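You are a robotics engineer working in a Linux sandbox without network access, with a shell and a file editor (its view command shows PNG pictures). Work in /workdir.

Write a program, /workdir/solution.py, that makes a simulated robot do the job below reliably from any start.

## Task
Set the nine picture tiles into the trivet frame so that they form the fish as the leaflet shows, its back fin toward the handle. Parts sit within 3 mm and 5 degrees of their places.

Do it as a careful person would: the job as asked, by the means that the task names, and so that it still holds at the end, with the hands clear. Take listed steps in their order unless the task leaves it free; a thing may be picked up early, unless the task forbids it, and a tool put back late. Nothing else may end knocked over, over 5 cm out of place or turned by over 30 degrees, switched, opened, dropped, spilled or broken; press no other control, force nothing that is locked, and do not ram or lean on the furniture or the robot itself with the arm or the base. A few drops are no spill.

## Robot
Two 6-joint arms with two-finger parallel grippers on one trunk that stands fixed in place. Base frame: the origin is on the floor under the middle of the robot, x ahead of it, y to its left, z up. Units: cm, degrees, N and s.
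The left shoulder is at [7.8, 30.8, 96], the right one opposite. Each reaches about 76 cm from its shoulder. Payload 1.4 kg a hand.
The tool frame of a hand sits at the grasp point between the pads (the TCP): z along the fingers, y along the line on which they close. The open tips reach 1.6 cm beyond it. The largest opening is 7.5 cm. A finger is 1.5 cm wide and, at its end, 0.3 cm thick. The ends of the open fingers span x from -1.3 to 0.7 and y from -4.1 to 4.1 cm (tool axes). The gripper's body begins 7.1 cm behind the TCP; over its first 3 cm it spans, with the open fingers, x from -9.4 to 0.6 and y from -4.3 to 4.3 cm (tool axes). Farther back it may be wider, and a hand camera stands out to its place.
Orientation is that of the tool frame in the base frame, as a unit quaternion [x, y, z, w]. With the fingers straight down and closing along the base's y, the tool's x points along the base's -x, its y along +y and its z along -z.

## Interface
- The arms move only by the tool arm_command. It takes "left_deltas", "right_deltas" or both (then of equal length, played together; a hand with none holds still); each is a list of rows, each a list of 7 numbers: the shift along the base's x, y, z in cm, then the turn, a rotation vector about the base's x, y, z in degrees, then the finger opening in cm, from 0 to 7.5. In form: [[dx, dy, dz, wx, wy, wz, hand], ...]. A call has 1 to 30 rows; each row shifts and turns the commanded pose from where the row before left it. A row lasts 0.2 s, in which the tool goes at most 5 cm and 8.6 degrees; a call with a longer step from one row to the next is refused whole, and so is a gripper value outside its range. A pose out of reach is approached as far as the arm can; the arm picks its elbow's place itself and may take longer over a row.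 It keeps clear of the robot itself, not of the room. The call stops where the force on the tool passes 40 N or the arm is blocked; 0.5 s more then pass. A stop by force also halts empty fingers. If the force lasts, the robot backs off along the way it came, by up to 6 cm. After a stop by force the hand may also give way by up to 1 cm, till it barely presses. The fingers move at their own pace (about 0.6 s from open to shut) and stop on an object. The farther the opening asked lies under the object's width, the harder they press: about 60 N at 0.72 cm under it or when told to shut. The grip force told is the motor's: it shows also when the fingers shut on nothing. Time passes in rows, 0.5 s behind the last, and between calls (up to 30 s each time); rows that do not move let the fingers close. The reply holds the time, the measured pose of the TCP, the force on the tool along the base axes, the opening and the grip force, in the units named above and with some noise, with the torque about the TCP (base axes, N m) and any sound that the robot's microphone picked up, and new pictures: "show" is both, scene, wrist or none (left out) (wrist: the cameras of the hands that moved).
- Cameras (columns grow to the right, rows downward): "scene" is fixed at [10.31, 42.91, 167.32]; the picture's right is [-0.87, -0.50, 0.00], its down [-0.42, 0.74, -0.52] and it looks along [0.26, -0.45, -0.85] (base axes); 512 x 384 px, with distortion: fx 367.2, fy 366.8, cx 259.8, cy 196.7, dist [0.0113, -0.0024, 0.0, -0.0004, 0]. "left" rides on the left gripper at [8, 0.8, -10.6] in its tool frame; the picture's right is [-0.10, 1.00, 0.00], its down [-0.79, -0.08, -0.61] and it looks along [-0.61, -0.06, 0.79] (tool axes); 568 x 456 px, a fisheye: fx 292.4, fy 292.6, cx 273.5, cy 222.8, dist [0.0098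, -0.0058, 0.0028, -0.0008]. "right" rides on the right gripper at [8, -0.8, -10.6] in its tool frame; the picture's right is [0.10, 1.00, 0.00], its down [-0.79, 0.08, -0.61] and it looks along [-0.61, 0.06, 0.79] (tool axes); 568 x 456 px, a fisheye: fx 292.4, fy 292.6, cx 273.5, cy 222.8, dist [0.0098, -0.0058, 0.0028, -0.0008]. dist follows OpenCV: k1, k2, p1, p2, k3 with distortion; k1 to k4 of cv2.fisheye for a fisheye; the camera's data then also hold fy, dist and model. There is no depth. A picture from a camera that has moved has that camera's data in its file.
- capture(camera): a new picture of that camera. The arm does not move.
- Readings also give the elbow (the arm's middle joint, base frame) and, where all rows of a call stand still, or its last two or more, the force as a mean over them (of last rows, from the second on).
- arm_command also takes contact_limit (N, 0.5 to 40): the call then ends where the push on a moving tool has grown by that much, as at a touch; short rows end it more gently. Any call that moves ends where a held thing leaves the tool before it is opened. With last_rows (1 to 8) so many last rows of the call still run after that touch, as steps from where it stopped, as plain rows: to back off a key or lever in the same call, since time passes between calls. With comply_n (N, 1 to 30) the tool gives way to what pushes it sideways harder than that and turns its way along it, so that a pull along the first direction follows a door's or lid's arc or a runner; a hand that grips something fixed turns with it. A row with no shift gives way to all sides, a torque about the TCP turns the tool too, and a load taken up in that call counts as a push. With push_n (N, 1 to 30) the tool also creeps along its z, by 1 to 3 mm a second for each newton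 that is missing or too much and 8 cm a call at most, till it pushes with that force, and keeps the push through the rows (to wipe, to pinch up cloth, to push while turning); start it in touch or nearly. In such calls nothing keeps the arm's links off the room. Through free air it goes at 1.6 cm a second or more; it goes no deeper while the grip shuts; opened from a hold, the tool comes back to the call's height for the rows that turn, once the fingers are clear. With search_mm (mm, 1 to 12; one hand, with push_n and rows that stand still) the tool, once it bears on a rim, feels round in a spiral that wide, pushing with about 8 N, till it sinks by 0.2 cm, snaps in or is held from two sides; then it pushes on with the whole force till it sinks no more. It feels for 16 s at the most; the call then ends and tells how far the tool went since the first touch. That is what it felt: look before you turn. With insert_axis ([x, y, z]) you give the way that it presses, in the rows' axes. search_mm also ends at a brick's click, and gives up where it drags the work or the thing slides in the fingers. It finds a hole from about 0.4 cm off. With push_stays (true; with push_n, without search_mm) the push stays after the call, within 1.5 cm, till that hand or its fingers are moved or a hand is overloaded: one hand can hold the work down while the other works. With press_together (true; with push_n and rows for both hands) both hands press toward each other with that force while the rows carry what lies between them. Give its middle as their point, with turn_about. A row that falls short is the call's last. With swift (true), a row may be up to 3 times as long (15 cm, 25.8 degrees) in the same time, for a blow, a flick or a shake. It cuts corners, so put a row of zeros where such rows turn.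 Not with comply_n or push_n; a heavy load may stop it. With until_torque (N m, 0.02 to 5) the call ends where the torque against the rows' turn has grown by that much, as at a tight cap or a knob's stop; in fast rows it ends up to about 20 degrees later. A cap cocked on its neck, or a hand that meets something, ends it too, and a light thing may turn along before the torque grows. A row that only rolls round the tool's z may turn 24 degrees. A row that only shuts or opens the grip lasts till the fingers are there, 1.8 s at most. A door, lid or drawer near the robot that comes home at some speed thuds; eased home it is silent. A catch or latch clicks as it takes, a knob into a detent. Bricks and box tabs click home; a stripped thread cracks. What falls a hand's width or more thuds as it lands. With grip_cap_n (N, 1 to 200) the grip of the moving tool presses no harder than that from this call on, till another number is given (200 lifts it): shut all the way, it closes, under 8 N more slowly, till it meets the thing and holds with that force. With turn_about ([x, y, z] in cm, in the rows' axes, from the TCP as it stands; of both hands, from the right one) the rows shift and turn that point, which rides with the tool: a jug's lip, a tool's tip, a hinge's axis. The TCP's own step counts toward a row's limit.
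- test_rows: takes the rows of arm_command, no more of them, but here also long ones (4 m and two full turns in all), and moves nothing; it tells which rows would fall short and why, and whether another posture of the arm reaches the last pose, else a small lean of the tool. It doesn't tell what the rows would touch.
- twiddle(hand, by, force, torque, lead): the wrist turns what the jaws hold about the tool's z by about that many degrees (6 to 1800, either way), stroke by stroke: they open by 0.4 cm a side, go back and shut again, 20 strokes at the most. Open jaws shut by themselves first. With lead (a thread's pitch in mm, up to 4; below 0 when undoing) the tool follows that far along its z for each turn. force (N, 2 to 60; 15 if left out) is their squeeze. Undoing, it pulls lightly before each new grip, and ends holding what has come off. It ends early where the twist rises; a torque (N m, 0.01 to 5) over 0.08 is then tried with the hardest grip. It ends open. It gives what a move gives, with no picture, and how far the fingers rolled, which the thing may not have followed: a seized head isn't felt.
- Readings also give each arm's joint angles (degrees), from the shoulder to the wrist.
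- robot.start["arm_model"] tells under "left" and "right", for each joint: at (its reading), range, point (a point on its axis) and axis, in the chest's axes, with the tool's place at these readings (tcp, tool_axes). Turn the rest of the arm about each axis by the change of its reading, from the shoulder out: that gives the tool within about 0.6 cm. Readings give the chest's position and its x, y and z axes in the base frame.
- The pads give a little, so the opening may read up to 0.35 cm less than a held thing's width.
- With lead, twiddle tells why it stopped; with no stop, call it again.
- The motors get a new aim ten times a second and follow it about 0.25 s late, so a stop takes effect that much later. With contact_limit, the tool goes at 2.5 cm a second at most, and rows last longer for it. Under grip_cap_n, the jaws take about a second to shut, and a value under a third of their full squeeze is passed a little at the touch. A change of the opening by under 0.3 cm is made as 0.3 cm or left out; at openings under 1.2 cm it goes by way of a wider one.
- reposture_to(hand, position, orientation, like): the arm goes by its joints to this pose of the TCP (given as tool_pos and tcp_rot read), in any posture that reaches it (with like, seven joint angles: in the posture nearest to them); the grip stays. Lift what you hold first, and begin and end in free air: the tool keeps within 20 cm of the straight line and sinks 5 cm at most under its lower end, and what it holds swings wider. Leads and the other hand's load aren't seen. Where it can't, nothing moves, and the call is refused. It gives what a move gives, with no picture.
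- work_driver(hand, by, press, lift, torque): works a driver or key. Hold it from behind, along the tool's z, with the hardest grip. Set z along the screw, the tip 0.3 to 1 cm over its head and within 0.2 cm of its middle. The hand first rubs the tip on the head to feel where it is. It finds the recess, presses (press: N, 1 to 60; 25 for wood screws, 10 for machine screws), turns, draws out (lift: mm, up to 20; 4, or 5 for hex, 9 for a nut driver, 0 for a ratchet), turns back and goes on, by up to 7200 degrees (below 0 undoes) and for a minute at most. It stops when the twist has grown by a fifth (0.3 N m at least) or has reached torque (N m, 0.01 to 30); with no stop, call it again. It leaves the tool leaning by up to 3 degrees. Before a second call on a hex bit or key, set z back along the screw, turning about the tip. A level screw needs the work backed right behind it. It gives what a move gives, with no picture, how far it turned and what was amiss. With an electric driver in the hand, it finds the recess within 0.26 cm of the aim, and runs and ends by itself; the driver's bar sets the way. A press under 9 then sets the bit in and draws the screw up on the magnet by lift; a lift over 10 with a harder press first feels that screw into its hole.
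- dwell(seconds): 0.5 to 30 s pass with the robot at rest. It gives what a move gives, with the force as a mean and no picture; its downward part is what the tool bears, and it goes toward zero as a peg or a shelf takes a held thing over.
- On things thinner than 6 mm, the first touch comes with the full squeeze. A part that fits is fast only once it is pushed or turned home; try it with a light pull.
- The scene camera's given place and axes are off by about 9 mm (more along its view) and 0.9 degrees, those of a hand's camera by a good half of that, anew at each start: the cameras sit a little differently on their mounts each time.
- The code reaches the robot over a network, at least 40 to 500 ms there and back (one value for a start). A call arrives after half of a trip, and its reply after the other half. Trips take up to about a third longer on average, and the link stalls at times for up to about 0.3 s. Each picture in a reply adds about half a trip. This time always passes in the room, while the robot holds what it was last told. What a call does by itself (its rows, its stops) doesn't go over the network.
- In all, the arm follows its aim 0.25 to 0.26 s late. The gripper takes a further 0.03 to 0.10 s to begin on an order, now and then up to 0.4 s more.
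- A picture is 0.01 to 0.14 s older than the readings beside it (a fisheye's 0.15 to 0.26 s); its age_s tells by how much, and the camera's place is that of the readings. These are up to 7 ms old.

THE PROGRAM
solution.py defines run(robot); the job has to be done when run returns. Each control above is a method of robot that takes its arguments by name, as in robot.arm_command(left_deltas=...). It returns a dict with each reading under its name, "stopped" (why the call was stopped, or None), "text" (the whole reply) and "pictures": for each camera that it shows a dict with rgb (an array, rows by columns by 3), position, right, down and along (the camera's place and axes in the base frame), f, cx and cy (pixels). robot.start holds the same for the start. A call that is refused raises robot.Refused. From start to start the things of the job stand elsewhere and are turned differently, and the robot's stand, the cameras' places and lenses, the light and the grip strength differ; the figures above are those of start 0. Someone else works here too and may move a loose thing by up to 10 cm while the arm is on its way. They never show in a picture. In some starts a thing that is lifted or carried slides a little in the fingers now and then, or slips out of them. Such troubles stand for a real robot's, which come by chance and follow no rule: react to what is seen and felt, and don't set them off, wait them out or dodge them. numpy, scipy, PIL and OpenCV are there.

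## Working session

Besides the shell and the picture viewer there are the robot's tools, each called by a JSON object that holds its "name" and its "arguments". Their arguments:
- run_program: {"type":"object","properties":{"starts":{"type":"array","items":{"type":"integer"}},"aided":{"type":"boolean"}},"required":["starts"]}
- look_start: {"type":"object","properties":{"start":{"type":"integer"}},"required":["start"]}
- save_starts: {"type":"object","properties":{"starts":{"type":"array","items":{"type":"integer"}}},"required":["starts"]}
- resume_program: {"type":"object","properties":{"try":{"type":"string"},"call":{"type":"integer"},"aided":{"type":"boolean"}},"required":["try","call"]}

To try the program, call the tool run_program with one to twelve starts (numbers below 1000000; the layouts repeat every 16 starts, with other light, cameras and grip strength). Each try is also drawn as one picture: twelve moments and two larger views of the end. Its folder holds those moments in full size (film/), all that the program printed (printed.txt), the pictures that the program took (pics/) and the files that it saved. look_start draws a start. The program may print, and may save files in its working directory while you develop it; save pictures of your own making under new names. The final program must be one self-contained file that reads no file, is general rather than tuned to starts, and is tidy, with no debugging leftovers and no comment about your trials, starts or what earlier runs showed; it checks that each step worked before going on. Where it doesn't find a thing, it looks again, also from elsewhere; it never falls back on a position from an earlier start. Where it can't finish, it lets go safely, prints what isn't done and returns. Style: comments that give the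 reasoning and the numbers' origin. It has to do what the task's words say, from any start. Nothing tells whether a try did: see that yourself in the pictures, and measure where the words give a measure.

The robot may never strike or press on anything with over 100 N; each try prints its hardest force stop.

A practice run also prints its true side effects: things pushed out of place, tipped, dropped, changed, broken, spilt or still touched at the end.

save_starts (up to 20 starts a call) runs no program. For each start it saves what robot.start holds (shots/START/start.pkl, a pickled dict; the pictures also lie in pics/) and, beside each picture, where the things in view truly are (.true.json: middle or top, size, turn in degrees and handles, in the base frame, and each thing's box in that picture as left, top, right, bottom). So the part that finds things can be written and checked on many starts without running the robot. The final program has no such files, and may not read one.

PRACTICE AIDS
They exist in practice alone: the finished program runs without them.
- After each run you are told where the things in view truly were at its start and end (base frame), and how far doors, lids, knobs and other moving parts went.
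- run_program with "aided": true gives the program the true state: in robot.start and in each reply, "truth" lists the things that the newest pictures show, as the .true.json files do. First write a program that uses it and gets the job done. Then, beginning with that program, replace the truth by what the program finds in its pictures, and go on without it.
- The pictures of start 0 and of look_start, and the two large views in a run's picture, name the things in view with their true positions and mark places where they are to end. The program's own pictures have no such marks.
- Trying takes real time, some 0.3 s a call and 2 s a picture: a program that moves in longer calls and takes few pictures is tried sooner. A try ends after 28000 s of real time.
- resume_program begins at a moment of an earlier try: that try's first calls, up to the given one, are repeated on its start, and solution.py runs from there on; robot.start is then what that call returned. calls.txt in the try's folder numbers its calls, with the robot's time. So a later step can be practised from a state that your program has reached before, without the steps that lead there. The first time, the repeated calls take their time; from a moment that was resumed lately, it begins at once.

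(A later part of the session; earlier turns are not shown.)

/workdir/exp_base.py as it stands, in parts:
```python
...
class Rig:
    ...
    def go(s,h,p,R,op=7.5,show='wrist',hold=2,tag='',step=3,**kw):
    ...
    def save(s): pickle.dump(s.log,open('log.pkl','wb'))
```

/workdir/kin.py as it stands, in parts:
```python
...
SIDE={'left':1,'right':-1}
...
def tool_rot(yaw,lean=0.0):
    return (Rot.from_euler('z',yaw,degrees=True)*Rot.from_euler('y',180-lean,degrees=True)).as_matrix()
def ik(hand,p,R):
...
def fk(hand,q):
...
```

{"name": "run_program", "arguments": {"starts": [1]}}

```text
start 1: the program ran to its end; ended at 192 s after 119 calls; force stops 0; side effects: none; picture: runs/005_start1/film.png
truly, at the start (base frame, cm): teal picture tile middle [39.3, -37.0, 75.7], turned 119.0 degrees; yellow picture tile middle [50.4, 12.3, 75.7], turned -48.0 degrees; blue picture tile middle [47.7, 21.2, 75.7], turned -1.0 degrees; pink picture tile middle [51.8, -17.2, 75.7], turned 75.0 degrees; orange picture tile middle [35.1, 20.4, 75.7], turned 173.0 degrees; green picture tile middle [49.6, -29.6, 75.7], turned -78.0 degrees; purple picture tile middle [43.3, -18.0, 75.7], turned -15.0 degrees; red picture tile middle [33.1, 10.7, 75.7], turned 81.0 degrees; grey picture tile middle [34.3, -28.4, 75.7], turned -124.0 degrees; trivet frame middle [42.8, -3.0, 75.8], turned -90.0 degrees
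truly, at the end (base frame, cm): teal picture tile middle [39.3, -37.0, 75.7], turned 119.0 degrees; yellow picture tile middle [50.4, 12.3, 75.7], turned -48.0 degrees; blue picture tile middle [47.7, 21.2, 75.7], turned -1.0 degrees; pink picture tile middle [51.8, -17.2, 75.7], turned 75.0 degrees; orange picture tile middle [35.1, 20.4, 75.7], turned 173.0 degrees; green picture tile middle [49.6, -29.6, 75.7], turned -78.0 degrees; purple picture tile middle [43.3, -18.0, 75.7], turned -15.0 degrees; red picture tile middle [33.1, 10.7, 75.7], turned 81.0 degrees; grey picture tile middle [34.3, -28.4, 75.7], turned -124.0 degrees; trivet frame middle [42.8, -3.0, 75.8], turned -90.0 degrees; leaflet middle [70.1, -11.5, 88.3], turned -98.0 degrees
truly, parts that move: spares box back clip turns from 0 (shut) to 120 (open) degrees: 0 at the start, 0 to 0 on the way, 0 at the end
0 [-0.1 -0.4  0.5] 0.4 | [0.2 0.3 1.3] 0.3 | [0.  0.3 1.3] 0.1 | [-0.2 -0.4 -0.2] 0.1 | [-0.4 -0.2 -0.4] 0.2 | [ 0.2  0.2 -0.1] 0.2
1 [ 1.2 -0.2  0.5] 0.2 | [-0.8  0.8 -1.6] 0.1 | [ 1.2 -0.6  2.5] 0.4 | [-0.9  0.6 -2.6] 0.5 | [-0.6  0.  -0.1] 0.1 | [ 0.6 -0.6  1.7] 0.2
2 [ 0.9 -0.6  0.8] 0.7 | [ 0.8 -0.3 -0.5] 0.3 | [-1.7  0.7  0.4] 0.1 | [ 0.   0.1 -1.3] 0.4 | [ 0.8 -0.8  0.9] 0.4 | [0.3 0.3 0. ] 0.4
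3 [1.  0.1 4.1] 0.5 | [-0.9  0.6 -2.1] 0.3 | [ 0.8 -0.7  0.6] 0.3 | [ 0.5 -0.5  0.4] 0.0 | [-0.3  1.8 -0.7] 0.5 | [ 0.7 -1.9  1.5] 0.4
0 [0.1 0.2 1.6] 0.2 | [-0.1  0.1  1.1] 0.2 | [-0.1  0.1  1.1] 0.2 | [-0.9  0.5 -3.6] 0.4 | [1.  0.3 0.7] 0.3 | [ 1.9 -2.3  6.2] 0.6
1 [-0.3 -0.3  0.2] 0.2 | [0.4 0.1 0.9] 0.3 | [ 0.5 -1.6  3.2] 0.4 | [-1.2  1.4 -4.3] 0.4 | [-0.5  0.3 -0.2] 0.2 | [ 0.9 -0.2  1. ] 0.2
2 [-1.1 -1.8  0. ] 0.6 | [ 1.1 -0.5  1.5] 0.3 | [-0.8  1.1 -0.5] 0.2 | [ 0.9 -0.3  0. ] 0.2 | [-0.8  0.3 -0.5] 0.1 | [-0.6 -1.  -1.1] 0.2
3 [0.7 0.5 3.7] 0.3 | [ 0.7 -0.2  3.4] 0.3 | [-0.9 -0.3 -0.9] 0.1 | [-0.9 -0.7 -3.3] 0.3 | [ 0.   1.7 -0.1] 0.3 | [ 1.6 -0.9  2.5] 0.3
0 [-0.5 -0.1  0.2] 0.1 | [-0.1 -0.3  0.5] 0.1 | [-0.1 -0.3  0.5] 0.1 | [ 0.8 -0.4  0.7] 0.1 | [-0.7  2.  -0.6] 0.5 | [-0.4 -2.1  2.1] 0.5
1 [-0.2 -0.4 -0.4] 0.2 | [0.  0.1 0.5] 0.3 | [ 1.5 -0.5  1.2] 0.5 | [-1.1  0.8 -1.7] 0.6 | [-0.4 -1.2  0.6] 0.3 | [-0.1 -0.3  1.6] 0.1
2 [-0.6 -2.2  3.5] 0.6 | [-0.6  0.1 -3.3] 0.3 | [ 0.1 -0.4  0. ] 0.3 | [ 0.5 -0.5  0.5] 0.5 | [ 0.   1.  -0.1] 0.3 | [ 0.  -0.1  0.8] 0.2
3 [-0.5  0.   2.6] 0.3 | [ 0.8 -0.6  2.5] 0.2 | [-0.2 -1.4 -0.1] 0.3 | [0.2 1.2 0.4] 0.2 | [-1.2  1.2 -2.1] 0.3 | [ 1.6 -1.2  2. ] 0.4
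skip right [ 30. -12.  86.]
```

```bash
cd /workdir; cp runs/005_start1/log.pkl v/side.pkl; cat > exp1.py <<'E'
def run(robot):
    g=Rig(robot); np.set_printoptions(suppress=True,linewidth=250,precision=2)
    g.go('right',[28,-40,96],tool_rot(0),show='none')
    h='left'
    P,R=np.array([41,2,82.]),tool_rot(0,0)
    def call(rows,**kw):
        r=robot.arm_command(left_deltas=[[*map(float,x),0,0,0,7.5] for x in rows],**kw)
        cur[0]=cur[0]+np.sum(rows,0)
        return rd(r)
    def rd(r): return str(((np.array(r[h+'_tool_pos'])-cur[0])*10).round(1))
    g.go(h,[33,10,88],tool_rot(0),show='none'); g.go(h,P,R,show='none')
    cur=[P.copy()]; Z=[0,0,0]
    print('still',*[call([Z]) for i in range(6)])
    print('dwell',*[rd(robot.dwell(seconds=2)) for i in range(3)])
    print('updown',*[call([[0,0,1.2],Z]+[[0,0,-.4]]*3+[Z]) for i in range(8)])
    print('still',*[call([Z]) for i in range(4)])
    print('updown nohold',*[call([[0,0,1.2],Z]+[[0,0,-.4]]*3) for i in range(6)])
    print('still',*[call([Z]) for i in range(4)])
    print('updown slow',*[call([[0,0,1.2],Z]+[[0,0,-.1]]*12+[Z]) for i in range(8)])
    print('updown longhold',*[call([[0,0,1.2],Z]+[[0,0,-.4]]*3+[Z]*10) for i in range(6)])
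    print('updown fast',*[call([[0,0,2],Z,Z,[0,0,-2],Z]) for i in range(6)])
    for ax in range(3):
        for st in (.05,.2):
            o=[]
            for sg in [1]*6+[-1]*6:
                r=robot.arm_command(left_deltas=[[*map(float,np.eye(3)[ax]*st*sg),0,0,0,7.5]])
                o.append(((np.array(r[h+'_tool_pos'])-P)*10).round(1))
            print('steps',ax,st); print(np.array(o).T)
E
(sed '/^if __name__/,$d' kin.py; cat exp_base.py exp1.py) > solution.py; python3 -c "
import pickle,cv2,numpy as np
L=[r for r in pickle.load(open('v/side.pkl','rb')) if r['tag']=='side']
cv2.imwrite('v/a.png',np.hstack([r['pictures']['left']['rgb'][:,:,::-1] for r in L[:3]]))
"
```

```text
(no output)
```

{"name": "run_program", "arguments": {"starts": [1]}}

```text
start 1: the program ran to its end; ended at 166 s after 126 calls; force stops 0; side effects: none; picture: runs/006_start1/film.png
truly, at the start (base frame, cm): teal picture tile middle [39.3, -37.0, 75.7], turned 119.0 degrees; yellow picture tile middle [50.4, 12.3, 75.7], turned -48.0 degrees; blue picture tile middle [47.7, 21.2, 75.7], turned -1.0 degrees; pink picture tile middle [51.8, -17.2, 75.7], turned 75.0 degrees; orange picture tile middle [35.1, 20.4, 75.7], turned 173.0 degrees; green picture tile middle [49.6, -29.6, 75.7], turned -78.0 degrees; purple picture tile middle [43.3, -18.0, 75.7], turned -15.0 degrees; red picture tile middle [33.1, 10.7, 75.7], turned 81.0 degrees; grey picture tile middle [34.3, -28.4, 75.7], turned -124.0 degrees; trivet frame middle [42.8, -3.0, 75.8], turned -90.0 degrees
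truly, at the end (base frame, cm): teal picture tile middle [39.3, -37.0, 75.7], turned 119.0 degrees; yellow picture tile middle [50.4, 12.3, 75.7], turned -48.0 degrees; blue picture tile middle [47.7, 21.2, 75.7], turned -1.0 degrees; pink picture tile middle [51.8, -17.2, 75.7], turned 75.0 degrees; orange picture tile middle [35.1, 20.4, 75.7], turned 173.0 degrees; green picture tile middle [49.6, -29.6, 75.7], turned -78.0 degrees; purple picture tile middle [43.3, -18.0, 75.7], turned -15.0 degrees; red picture tile middle [33.1, 10.7, 75.7], turned 81.0 degrees; grey picture tile middle [34.3, -28.4, 75.7], turned -124.0 degrees; trivet frame middle [42.8, -3.0, 75.8], turned -90.0 degrees; leaflet middle [70.1, -11.5, 88.3], turned -98.0 degrees; spares box back clip middle [71.9, 32.0, 83.6], turned to 0.0 degrees (shut 0.0, open 120.0)
truly, parts that move: spares box back clip turns from 0 (shut) to 120 (open) degrees: 0 at the start, 0 to 0 on the way, 0 at the end
still [ 1.4 -0.2  2.4] [ 1.4 -0.2  2.4] [ 1.4 -0.2  2.4] [ 1.4 -0.3  2.4] [ 1.4 -0.3  2.4] [ 1.4 -0.3  2.4]
dwell [ 1.4 -0.4  2.4] [ 1.4 -0.4  2.4] [ 1.4 -0.5  2.4]
updown [0.3 0.1 4. ] [0.1 0.5 3.7] [0.6 0.2 4. ] [ 1.1 -0.1  4.3] [ 1.  -0.6  4.1] [ 0.9 -0.3  3.8] [ 0.9 -0.5  4.1] [ 0.4 -0.1  2.9]
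still [ 0.4 -0.1  2.9] [ 0.4 -0.1  2.9] [0.4 0.  2.9] [0.3 0.  2.8]
updown nohold [ 0.9 -0.4  3.1] [ 1.6 -0.8  4.6] [0.6 0.  3.1] [ 0.1 -0.1  2.8] [ 1.1 -0.1  2.6] [1.3 0.8 2.2]
still [-0.3  0.1  1.5] [-0.3  0.1  1.5] [-0.3  0.1  1.4] [-0.3  0.1  1.4]
updown slow [ 0.3 -0.3  3.1] [-0.1  0.2  2.5] [-0.3  0.1  2.1] [ 0.1 -0.7  3. ] [-0.4 -0.3  2.6] [-0.6  0.1  1.8] [-0.4  0.1  2.6] [ 0.4 -0.4  3.6]
updown longhold [ 0.1 -0.4  3.2] [ 0.5 -0.4  3.4] [-0.5  0.2  2.2] [ 0.5 -0.7  3.7] [ 0.9 -0.8  3.9] [-0.4  0.   2.8]
updown fast [ 1.2 -0.6  4. ] [0.1 0.3 2.9] [ 0.3 -0.4  3.5] [ 0.8 -0.7  4.6] [ 0.5 -0.9  4.6] [ 1.  -1.   4.8]
steps 0 0.05
[[ 0.8  0.9  0.8  0.9  2.2  3.   3.6  3.3  1.4  1.3  0.4  0.3]
 [-0.1 -0.2  0.   0.  -0.8 -0.4 -1.5 -1.8 -0.4 -0.3 -0.2 -0.2]
 [ 2.8  2.8  2.5  2.6  2.6  2.   2.4  2.4  0.8  0.7 -0.1 -0.2]]
steps 0 0.2
[[ 0.5  4.3  5.4  7.5  9.5 11.8 10.9  7.9  5.   3.4  1.6 -0.8]
 [-0.1 -1.5 -1.8 -2.1 -1.9 -2.3 -2.2 -0.4  0.1  0.9  1.3  2.1]
 [-0.2  2.1  1.5  2.1  2.1  2.   1.3 -1.7 -3.1 -3.1 -2.7 -2.5]]
steps 1 0.05
[[-1.  -0.8 -1.2 -1.3 -1.2 -1.4 -1.4 -1.4 -2.3 -1.9 -0.7 -1. ]
 [ 2.4  2.3  3.   3.   3.4  3.5  3.5  3.5  3.6  2.9  2.1  1.5]
 [-2.9 -3.4 -2.2 -2.4 -2.1 -2.4 -2.3 -2.3 -2.7 -2.2 -1.2 -1.2]]
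steps 1 0.2
[[-0.5 -1.7 -2.3 -2.4 -2.  -1.6 -3.4  0.   0.8  1.4  1.   1.6]
 [ 2.1  4.8  6.1  7.1  9.5 11.6 10.5  8.6  6.6  4.6  2.   0.4]
 [-1.1 -3.2 -3.3 -2.5 -2.6 -3.  -3.  -0.6  1.   1.7  1.3  1.7]]
steps 2 0.05
[[1.7 1.6 1.4 0.9 1.1 1.2 1.2 1.2 1.1 1.4 1.2 1.4]
 [0.4 0.4 0.5 0.5 0.6 0.5 0.4 0.4 0.8 0.4 0.4 0.3]
 [1.8 2.5 2.6 2.7 3.5 3.5 3.5 3.5 3.3 3.5 3.2 3.3]]
steps 2 0.2
[[ 1.1  0.9  1.1  0.7 -0.2  0.3  0.6  0.6  0.5  0.4  0.6  2. ]
 [ 0.5  0.6  0.4  0.5  1.3  0.9  0.8  0.6  0.5  0.6  0.8  1.6]
 [ 3.8  3.7  5.9  6.2  7.5  9.2  9.1  9.   8.   6.5  5.4  3.9]]
```

View /workdir/v/a.png

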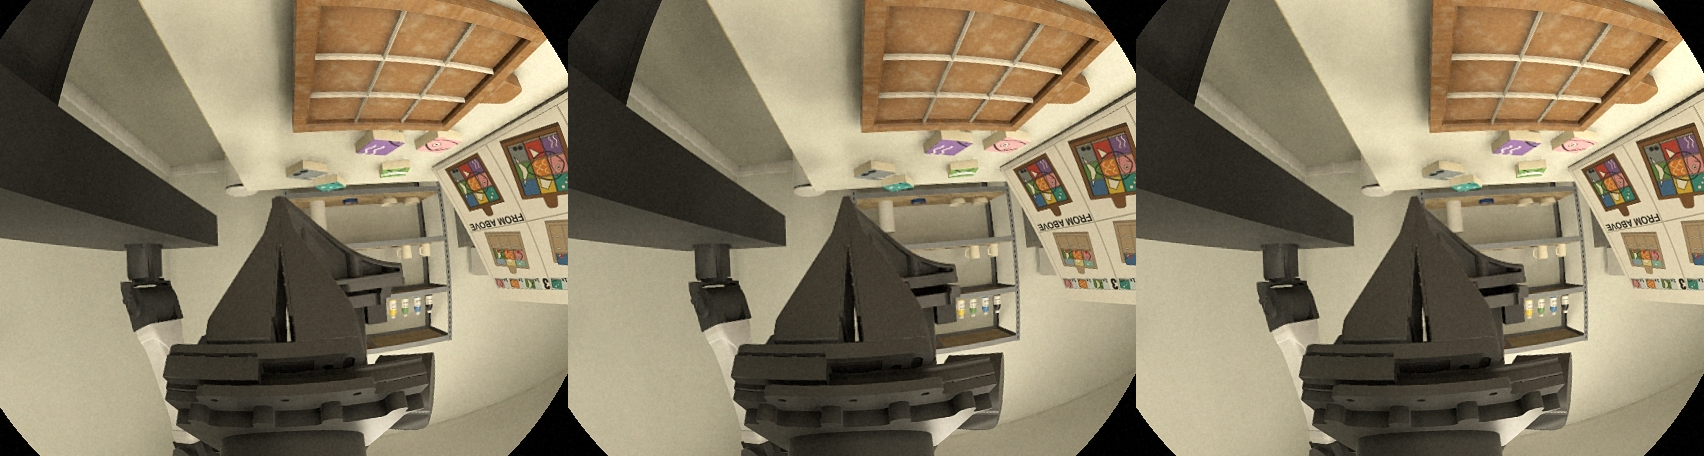

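```bash
cd /workdir; cat > exp1.py <<'E'
def run(robot):
    g=Rig(robot); np.set_printoptions(suppress=True,linewidth=250,precision=2)
    g.go('right',[28,-40,96],tool_rot(0),show='none')
    h='left'; rng=np.random.default_rng(0)
    def via(p,R):
        p0,R0=g.cmd[h]; R=Rot.from_matrix(R)
        rows=[[*(p-p0),*(R*R0.inv()).as_rotvec(degrees=True),7.5]]; g.cmd[h]=(p,R)
        g.last=robot.arm_command(left_deltas=[list(map(float,x)) for x in rows])
    def meas(): return np.array(g.last[h+'_tool_pos']),Rot.from_quat(g.last[h+'_tcp_rot']).as_matrix()
    g.go(h,[33,10,88],tool_rot(0),show='none')
    res={}; H=np.array([.28,.35,.22,.2,.2,.2]); steps=[]
    for P,R in ((np.array([41,2,82.]),tool_rot(0,0)),(np.array([50,-3,82.]),tool_rot(0,22)),(np.array([38,-3,82.]),tool_rot(-90,0))):
      g.go(h,P,R,show='none')
      for strat in range(4):
        for rep in range(6):
            T=meas()[0]*.7+P*.3+rng.uniform(-.3,.3,3); errs=[]
            for it in range(12):
                pm,Rm=meas(); e=T-pm; errs.append(np.linalg.norm(e))
                if np.hypot(*e[:2])<.05 and abs(e[2])<.1: break
                p,Rc=g.cmd[h]; Rc=Rc.as_matrix()
                qc=ik(h,p,Rc)[0]; qm=ik(h,pm,Rm)[0]
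                if strat==0: via(p+.6*e,Rc)
                elif strat==1:
                    dq=ik(h,T,Rm)[0]-qm; s=np.sign(dq); lag=(qc-qm)*s
                    via(*fk(h,qc+dq*.8+s*np.maximum(H-lag,0)*np.minimum(1,abs(dq)/.15)*.8))
                else:
                    J=np.array([fk(h,qm+np.eye(6)[j]*.01)[0]-fk(h,qm)[0] for j in range(3)]).T*100
                    dq=np.linalg.solve(J,e); s=np.sign(dq); lag=(qc-qm)[:3]*s
                    k=.8 if strat==2 else .5
                    via(*fk(h,qc+np.r_[dq*.8+s*np.maximum(H[:3]-lag,0)*np.minimum(1,abs(dq)/.08)*k,0,0,0]))
                steps.append((qc,qm,ik(h,g.cmd[h][0],g.cmd[h][1].as_matrix())[0],ik(h,*meas())[0],g.last[h+'_joint angles']))
            res.setdefault(strat,[]).append(it)
    for k,v in res.items(): print(k,np.mean(v).round(1),v)
    pickle.dump(steps,open('steps.pkl','wb'))
    g.go(h,[30,12,92],tool_rot(-90),show='none')
    g.go(h,[30,4,92],tool_rot(-90,45),7.5,show='none')
    g.go('right',[30,-20,90],tool_rot(0),show='none')
    for op,yaw in ((7.5,0),(0,0),(4.8,-80)):
        g.go('right',[30,-8,86],tool_rot(yaw),op,hold=5,show='none')
        g.go(h,[30,0,92],tool_rot(-90,50),7.5,hold=3,show='wrist',tag='side')
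    g.save()
E
(sed '/^if __name__/,$d' kin.py; cat exp_base.py exp1.py) > solution.py
```

```text
(no output)
```

{"name": "run_program", "arguments": {"starts": [5]}}

```text
start 5: the program ran to its end; ended at 695 s after 615 calls; force stops 0; side effects: none; picture: runs/007_start5/film.png
truly, at the start (base frame, cm): teal picture tile middle [59.1, -26.3, 75.7], turned -43.0 degrees; yellow picture tile middle [56.1, 25.7, 75.7], turned -36.0 degrees; blue picture tile middle [44.4, 34.9, 75.7], turned -32.0 degrees; pink picture tile middle [38.8, -14.6, 75.7], turned 150.0 degrees; orange picture tile middle [31.1, 9.0, 75.7], turned -83.0 degrees; green picture tile middle [58.3, -18.0, 75.7], turned 112.0 degrees; purple picture tile middle [32.6, -4.3, 75.7], turned -88.0 degrees; red picture tile middle [48.0, 21.5, 75.7], turned 90.0 degrees; grey picture tile middle [44.5, -32.8, 75.7], turned -103.0 degrees; trivet frame middle [47.8, 2.0, 75.8], turned -90.0 degrees
truly, at the end (base frame, cm): teal picture tile middle [59.1, -26.3, 75.7], turned -43.0 degrees; yellow picture tile middle [56.1, 25.7, 75.7], turned -36.0 degrees; blue picture tile middle [44.4, 34.9, 75.7], turned -32.0 degrees; pink picture tile middle [38.8, -14.6, 75.7], turned 150.0 degrees; orange picture tile middle [31.1, 9.0, 75.7], turned -83.0 degrees; green picture tile middle [58.3, -18.0, 75.7], turned 112.0 degrees; purple picture tile middle [32.6, -4.3, 75.7], turned -88.0 degrees; red picture tile middle [48.0, 21.5, 75.7], turned 90.0 degrees; grey picture tile middle [44.5, -32.8, 75.7], turned -103.0 degrees; trivet frame middle [47.8, 2.0, 75.8], turned -90.0 degrees; leaflet middle [75.5, -4.2, 88.3], turned -95.0 degrees
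0 6.4 [3, 4, 1, 10, 6, 7, 11, 11, 5, 6, 11, 3, 11, 1, 6, 8, 3, 8]
1 7.0 [2, 11, 2, 1, 5, 7, 11, 4, 11, 11, 11, 11, 11, 2, 8, 3, 11, 4]
2 8.9 [11, 10, 11, 10, 11, 1, 11, 11, 11, 11, 1, 11, 11, 11, 11, 11, 4, 3]
3 9.2 [3, 11, 5, 7, 11, 3, 9, 11, 11, 11, 11, 11, 11, 7, 11, 11, 11, 11]
OFF right [30. -8. 86.] [-1.8  -0.79 -0.39] None
```

```bash
cd /workdir; python3 -c "
import pickle,cv2,numpy as np,glob
d=sorted(glob.glob('runs/*_start5'))[-1]
L=[r for r in pickle.load(open(d+'/log.pkl','rb')) if r['tag']=='side']
cv2.imwrite('v/a.png',cv2.resize(np.hstack([r['pictures']['left']['rgb'][50:350,130:430,::-1] for r in L[:3]]),None,fx=1.8,fy=1.8,interpolation=cv2.INTER_CUBIC))
"
```

```text
(no output)
```

View /workdir/v/a.png

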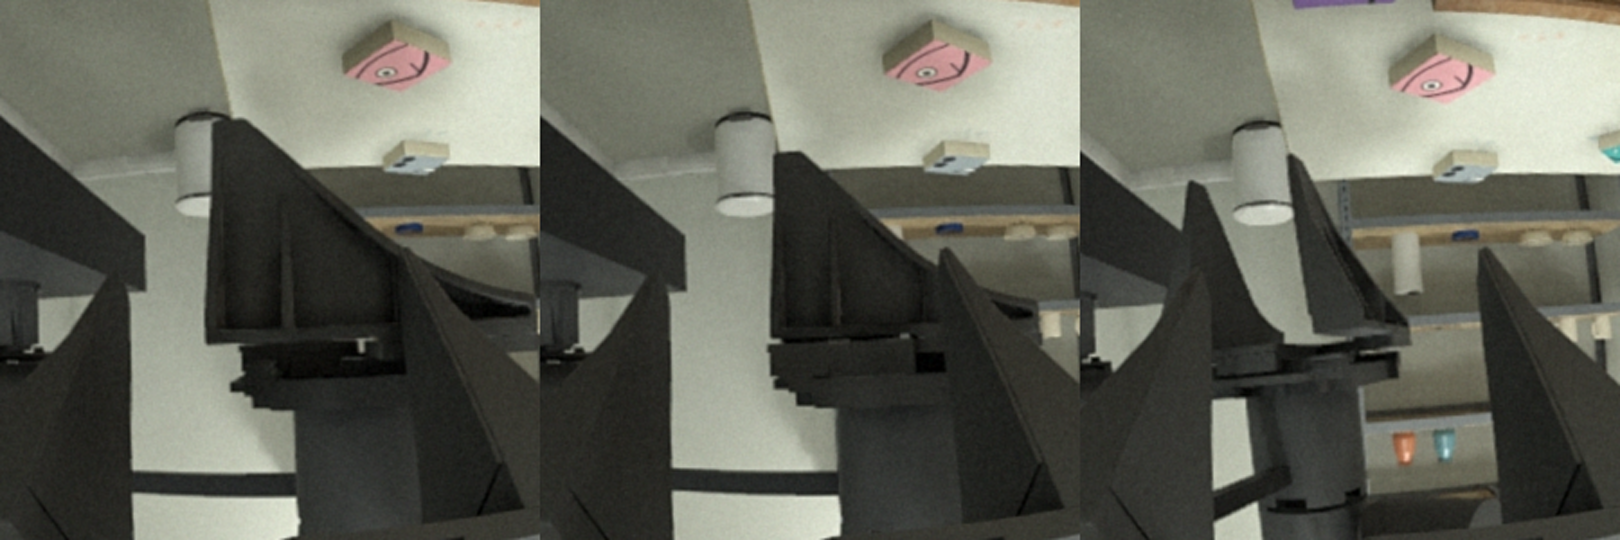

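```bash
cd /workdir
cat > an6.py <<'E'
import pickle,numpy as np,cv2
np.set_printoptions(suppress=True,linewidth=250,precision=2)
S=pickle.load(open('runs/007_start5/steps.pkl','rb'))
qc,qm,qc2,qm2=[np.array([s[i] for s in S]) for i in range(4)]
W=260
im=np.full((2*W,6*W,3),255,np.uint8)
for j in range(6):
    for row,(x,y) in enumerate(((qc2-qm,qm2-qm),(qc2-qc,qm2-qm))):
        o=np.array([j*W+W//2,row*W+W//2]); cv2.line(im,(o[0]-120,o[1]),(o[0]+120,o[1]),(200,200,200)); cv2.line(im,(o[0],o[1]-120),(o[0],o[1]+120),(200,200,200))
        for k,(a,b) in enumerate(zip(x[:,j],y[:,j])): cv2.circle(im,(int(o[0]+np.clip(a,-1.25,1.25)*100),int(o[1]-np.clip(b,-1.25,1.25)*100)),1,[(255,0,0),(0,160,0),(0,0,255)][k*3//len(S)],-1)
cv2.imwrite('v/a.png',im)
for k in range(120,145): print('dcmd',(qc2-qc)[k],'lag before',(qc2-qm)[k],'moved',(qm2-qm)[k])
E
python3 an6.py
```

```text
dcmd [-0.16  1.02 -1.14 -0.    0.    0.  ] lag before [ 0.09  0.51 -0.55 -0.06  0.06  0.12] moved [-0.09  0.47 -1.21  0.18 -0.01  0.02]
dcmd [ 0.06  0.46  0.08 -0.    0.   -0.  ] lag before [ 0.24  0.5   0.74 -0.23  0.08  0.09] moved [ 0.04  0.58 -0.07  0.04  0.17  0.15]
dcmd [ 0.08 -0.28  0.11  0.    0.    0.  ] lag before [ 0.28 -0.36  0.92 -0.27 -0.1  -0.06] moved [ 0.13 -0.05 -0.05  0.1  -0.    0.13]
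dcmd [-0.28 -0.08  0.07  0.    0.    0.  ] lag before [-0.14 -0.39  1.04 -0.37 -0.09 -0.19] moved [-0.33 -0.07  0.35 -0.26 -0.16 -0.21]
dcmd [ 0.2  -0.14  0.01 -0.    0.    0.  ] lag before [ 0.39 -0.47  0.69 -0.11  0.06  0.02] moved [0.24 0.01 0.09 0.12 0.12 0.13]
dcmd [-0.03 -0.09 -0.57  0.    0.   -0.  ] lag before [ 0.13 -0.57  0.02 -0.23 -0.06 -0.11] moved [ 0.05 -0.18 -0.28 -0.21  0.05 -0.07]
dcmd [-0.08 -0.05  0.24  0.    0.    0.  ] lag before [-0.   -0.44  0.54 -0.02 -0.11 -0.04] moved [-0.12  0.02  0.21  0.12 -0.11 -0.12]
dcmd [ 0.11  0.02 -0.24  0.    0.    0.  ] lag before [ 0.23 -0.45  0.09 -0.14 -0.    0.08] moved [ 0.18  0.05 -0.17  0.12 -0.    0.07]
dcmd [-0.26  0.13 -0.05 -0.    0.    0.  ] lag before [-0.22 -0.37  0.22 -0.26 -0.    0.01] moved [-0.18 -0.07  0.02 -0.2   0.04  0.05]
dcmd [ 0.18 -0.05  0.18  0.    0.    0.  ] lag before [ 0.14 -0.35  0.37 -0.05 -0.04 -0.04] moved [-0.1  -0.01  0.15  0.05 -0.13 -0.1 ]
dcmd [ 0.12  0.03 -0.02  0.    0.    0.  ] lag before [ 0.35 -0.32  0.21 -0.1   0.09  0.06] moved [ 0.25 -0.02 -0.   -0.    0.16  0.14]
dcmd [-0.26  0.04  0.01 -0.    0.    0.  ] lag before [-0.16 -0.25  0.22 -0.1  -0.07 -0.08] moved [-0.31  0.06 -0.06  0.1  -0.06 -0.19]
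dcmd [ 0.25  0.54 -0.41 -0.    0.    0.  ] lag before [ 0.4   0.23 -0.13 -0.2  -0.    0.12] moved [ 0.22  0.18 -0.37  0.12 -0.09 -0.01]
dcmd [-0.09  0.28  0.02 -0.    0.    0.  ] lag before [ 0.09  0.33  0.26 -0.32  0.09  0.12] moved [-0.08  0.04  0.18 -0.22  0.    0.04]
dcmd [ 0.07 -0.08  0.15  0.    0.   -0.  ] lag before [ 0.25  0.22  0.23 -0.09  0.09  0.09] moved [ 0.    0.04 -0.08  0.04 -0.    0.  ]
dcmd [ 0.05 -0.14  0.11  0.    0.    0.  ] lag before [ 0.29  0.04  0.42 -0.13  0.09  0.08] moved [ 0.07 -0.12  0.2  -0.18  0.07  0.07]
dcmd [ 0.   -0.15  0.12  0.    0.   -0.  ] lag before [0.23 0.   0.34 0.05 0.02 0.02] moved [ 0.05  0.11 -0.25  0.3   0.03  0.05]
dcmd [ 0.01 -0.41  0.05  0.    0.    0.  ] lag before [ 0.2  -0.51  0.64 -0.26 -0.   -0.03] moved [-0.   -0.07  0.15 -0.25 -0.03 -0.  ]
dcmd [ 0.   -0.36  0.15  0.    0.    0.  ] lag before [ 0.2  -0.8   0.64 -0.01  0.02 -0.03] moved [-0.03  0.05 -0.24  0.35  0.03 -0.03]
dcmd [ 0.05 -0.22  0.02  0.    0.    0.  ] lag before [ 0.28 -1.07  0.9  -0.36 -0.    0.01] moved [ 0.01 -0.24  0.32 -0.24 -0.03  0.01]
dcmd [ 0.02 -0.15 -0.12  0.    0.    0.  ] lag before [ 0.3  -0.97  0.45 -0.12  0.02 -0.  ] moved [ 0.11  0.09 -0.42  0.4   0.09 -0.  ]
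dcmd [-0.18 -0.01 -0.45  0.    0.    0.  ] lag before [ 0.   -1.07  0.42 -0.52 -0.07  0.  ] moved [-0.17 -0.2  -0.47 -0.13 -0.13 -0.06]
dcmd [0.11 0.69 0.45 0.   0.   0.  ] lag before [ 0.29 -0.18  1.34 -0.39  0.07  0.06] moved [-0.05  0.04  0.76 -0.3  -0.08 -0.05]
dcmd [ 0.08 -0.16  0.1   0.    0.    0.  ] lag before [ 0.41 -0.39  0.68 -0.09  0.14  0.11] moved [ 0.13  0.06 -0.05  0.15  0.03  0.13]
dcmd [-0.47 -0.39  0.79  0.    0.   -0.  ] lag before [-0.18 -0.84  1.52 -0.24  0.12 -0.02] moved [-0.21 -0.07  0.94 -0.04 -0.02 -0.1 ]
```

View /workdir/v/a.png

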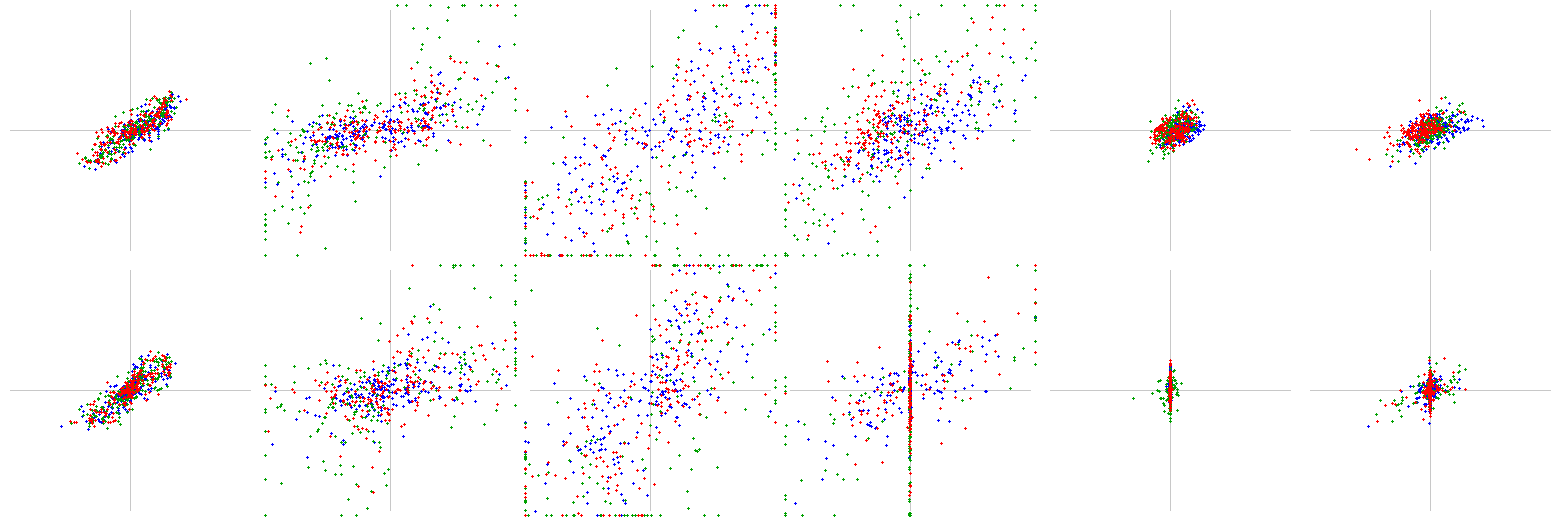

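```bash
cd /workdir; cat > an6.py <<'E'
import pickle,numpy as np
np.set_printoptions(suppress=True,linewidth=250,precision=2)
S=pickle.load(open('runs/007_start5/steps.pkl','rb'))
qc,qm,qc2,qm2,Q=[np.array([s[i] for s in S]) for i in range(5)]
Q=Q[:,[0,1,3,4,5,6]]
seg=np.r_[0,np.where(abs(np.diff(qc2,axis=0)).max(1)>6)[0]+1,len(S)]
for a,b in zip(seg[:-1],seg[1:]):
    if b-a<40: continue
    print('segment',a,b,qc2[a])
    for j in range(4):
        best=[]
        for h in np.arange(0,1,.02):
            y=[qc2[a,j]]
            for c in qc2[a+1:b,j]: y.append(np.clip(y[-1],c-h,c+h))
            r=(Q[a:b,j]-y)[5:]; best.append((r.std(),h,r.mean()))
        print(' J',j+1,'rms,h,bias',np.array(min(best)),'rms0 %.2f'%best[0][0])
k=130
print(np.c_[qc2[k:k+22,:4],Q[k:k+22,:4]])
E
python3 an6.py
```

```text
segment 0 159 [35.5  55.19 60.51 64.3  90.   35.5 ]
 J 1 rms,h,bias [ 0.1   0.16 -0.11] rms0 0.13
 J 2 rms,h,bias [0.17 0.44 0.37] rms0 0.37
 J 3 rms,h,bias [ 0.37  0.12 -0.37] rms0 0.39
 J 4 rms,h,bias [0.26 0.12 0.09] rms0 0.27
segment 159 402 [ 38.19  63.86  43.41  55.12 103.39  36.1 ]
 J 1 rms,h,bias [ 0.1   0.1  -0.08] rms0 0.12
 J 2 rms,h,bias [0.49 0.24 0.59] rms0 0.56
 J 3 rms,h,bias [ 1.06  0.22 -1.01] rms0 1.08
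 J 4 rms,h,bias [0.52 0.44 0.18] rms0 0.62
segment 402 601 [ 49.33  57.16  56.58  66.26  90.   -40.67]
 J 1 rms,h,bias [0.1  0.2  0.03] rms0 0.14
 J 2 rms,h,bias [0.25 0.3  0.29] rms0 0.38
 J 3 rms,h,bias [ 0.47  0.14 -0.51] rms0 0.49
 J 4 rms,h,bias [0.29 0.22 0.18] rms0 0.33
[[35.86 55.65 59.74 64.75 35.7  56.2  59.2  64.9 ]
 [35.6  55.69 59.75 64.75 35.4  56.2  59.2  65.1 ]
 [35.85 56.23 59.34 64.75 35.7  56.2  59.   65.  ]
 [35.77 56.52 59.36 64.75 35.6  56.4  59.   64.9 ]
 [35.84 56.44 59.51 64.75 35.6  56.4  59.   64.8 ]
 [35.89 56.3  59.62 64.75 35.6  56.4  59.   64.8 ]
 [35.89 56.15 59.74 64.75 35.7  56.4  59.   64.9 ]
 [35.91 55.74 59.79 64.75 35.7  56.4  59.   64.9 ]
 [35.91 55.38 59.95 64.75 35.6  56.4  58.9  65.1 ]
 [35.96 55.17 59.97 64.75 35.7  56.1  59.2  64.9 ]
 [35.98 55.02 59.85 64.75 35.7  56.2  58.8  65.3 ]
 [35.8  55.01 59.39 64.75 35.5  55.9  58.5  65.  ]
 [35.91 55.7  59.84 64.75 35.6  56.1  59.   64.9 ]
 [35.99 55.54 59.95 64.75 35.7  56.2  59.   65.  ]
 [35.52 55.15 60.73 64.75 35.5  56.1  60.   64.9 ]
 [35.47 54.8  60.8  64.75 35.4  56.1  59.4  65.3 ]
 [35.58 54.61 60.92 64.75 35.5  56.   59.5  65.2 ]
 [35.41 54.45 61.18 64.75 35.4  55.4  60.2  65.1 ]
 [35.57 55.25 60.47 64.75 35.5  55.5  60.2  65.1 ]
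 [35.41 55.63 60.07 64.75 35.4  55.6  59.6  65.1 ]
 [35.51 55.74 60.35 64.75 35.4  55.8  59.7  65.  ]
 [35.65 55.4  60.61 64.75 35.6  55.7  59.7  65.1 ]]
```

```bash
cd /workdir
cat > exp1.py <<'E'
def run(robot):
    g=Rig(robot)
    for x,y,z,yaw,lean in ((27,27,98,0,0),(39,26,98,0,25),(38,14,97,-22,32)):
        rows={}; n=0; mv={}
        for h,s in SIDE.items():
            p0,R0=g.cmd[h]; p=np.array([x,y*s,z],float); R=Rot.from_matrix(tool_rot(yaw*s,lean))
            mv[h]=np.r_[p-p0,(R*R0.inv()).as_rotvec(degrees=True)]; g.cmd[h]=(p,R)
            n=max(n,int(max(np.linalg.norm(mv[h][:3])/4,np.linalg.norm(mv[h][3:])/8))+1)
        r=robot.arm_command(**{h+'_deltas':[[*map(float,mv[h]/n),7.5]]*n+[[0]*6+[7.5]]*2 for h in SIDE},show='both' if lean==0 else 'wrist')
        for h in SIDE:
            if np.linalg.norm(np.array(r[h+'_tool_pos'])-g.cmd[h][0])>1: print('off',h,r[h+'_tool_pos'],r['text'][-300:])
        g.log.append(r)
    g.save()
E
(sed '/^if __name__/,$d' kin.py; cat exp_base.py exp1.py) > solution.py
```

```text
(no output)
```

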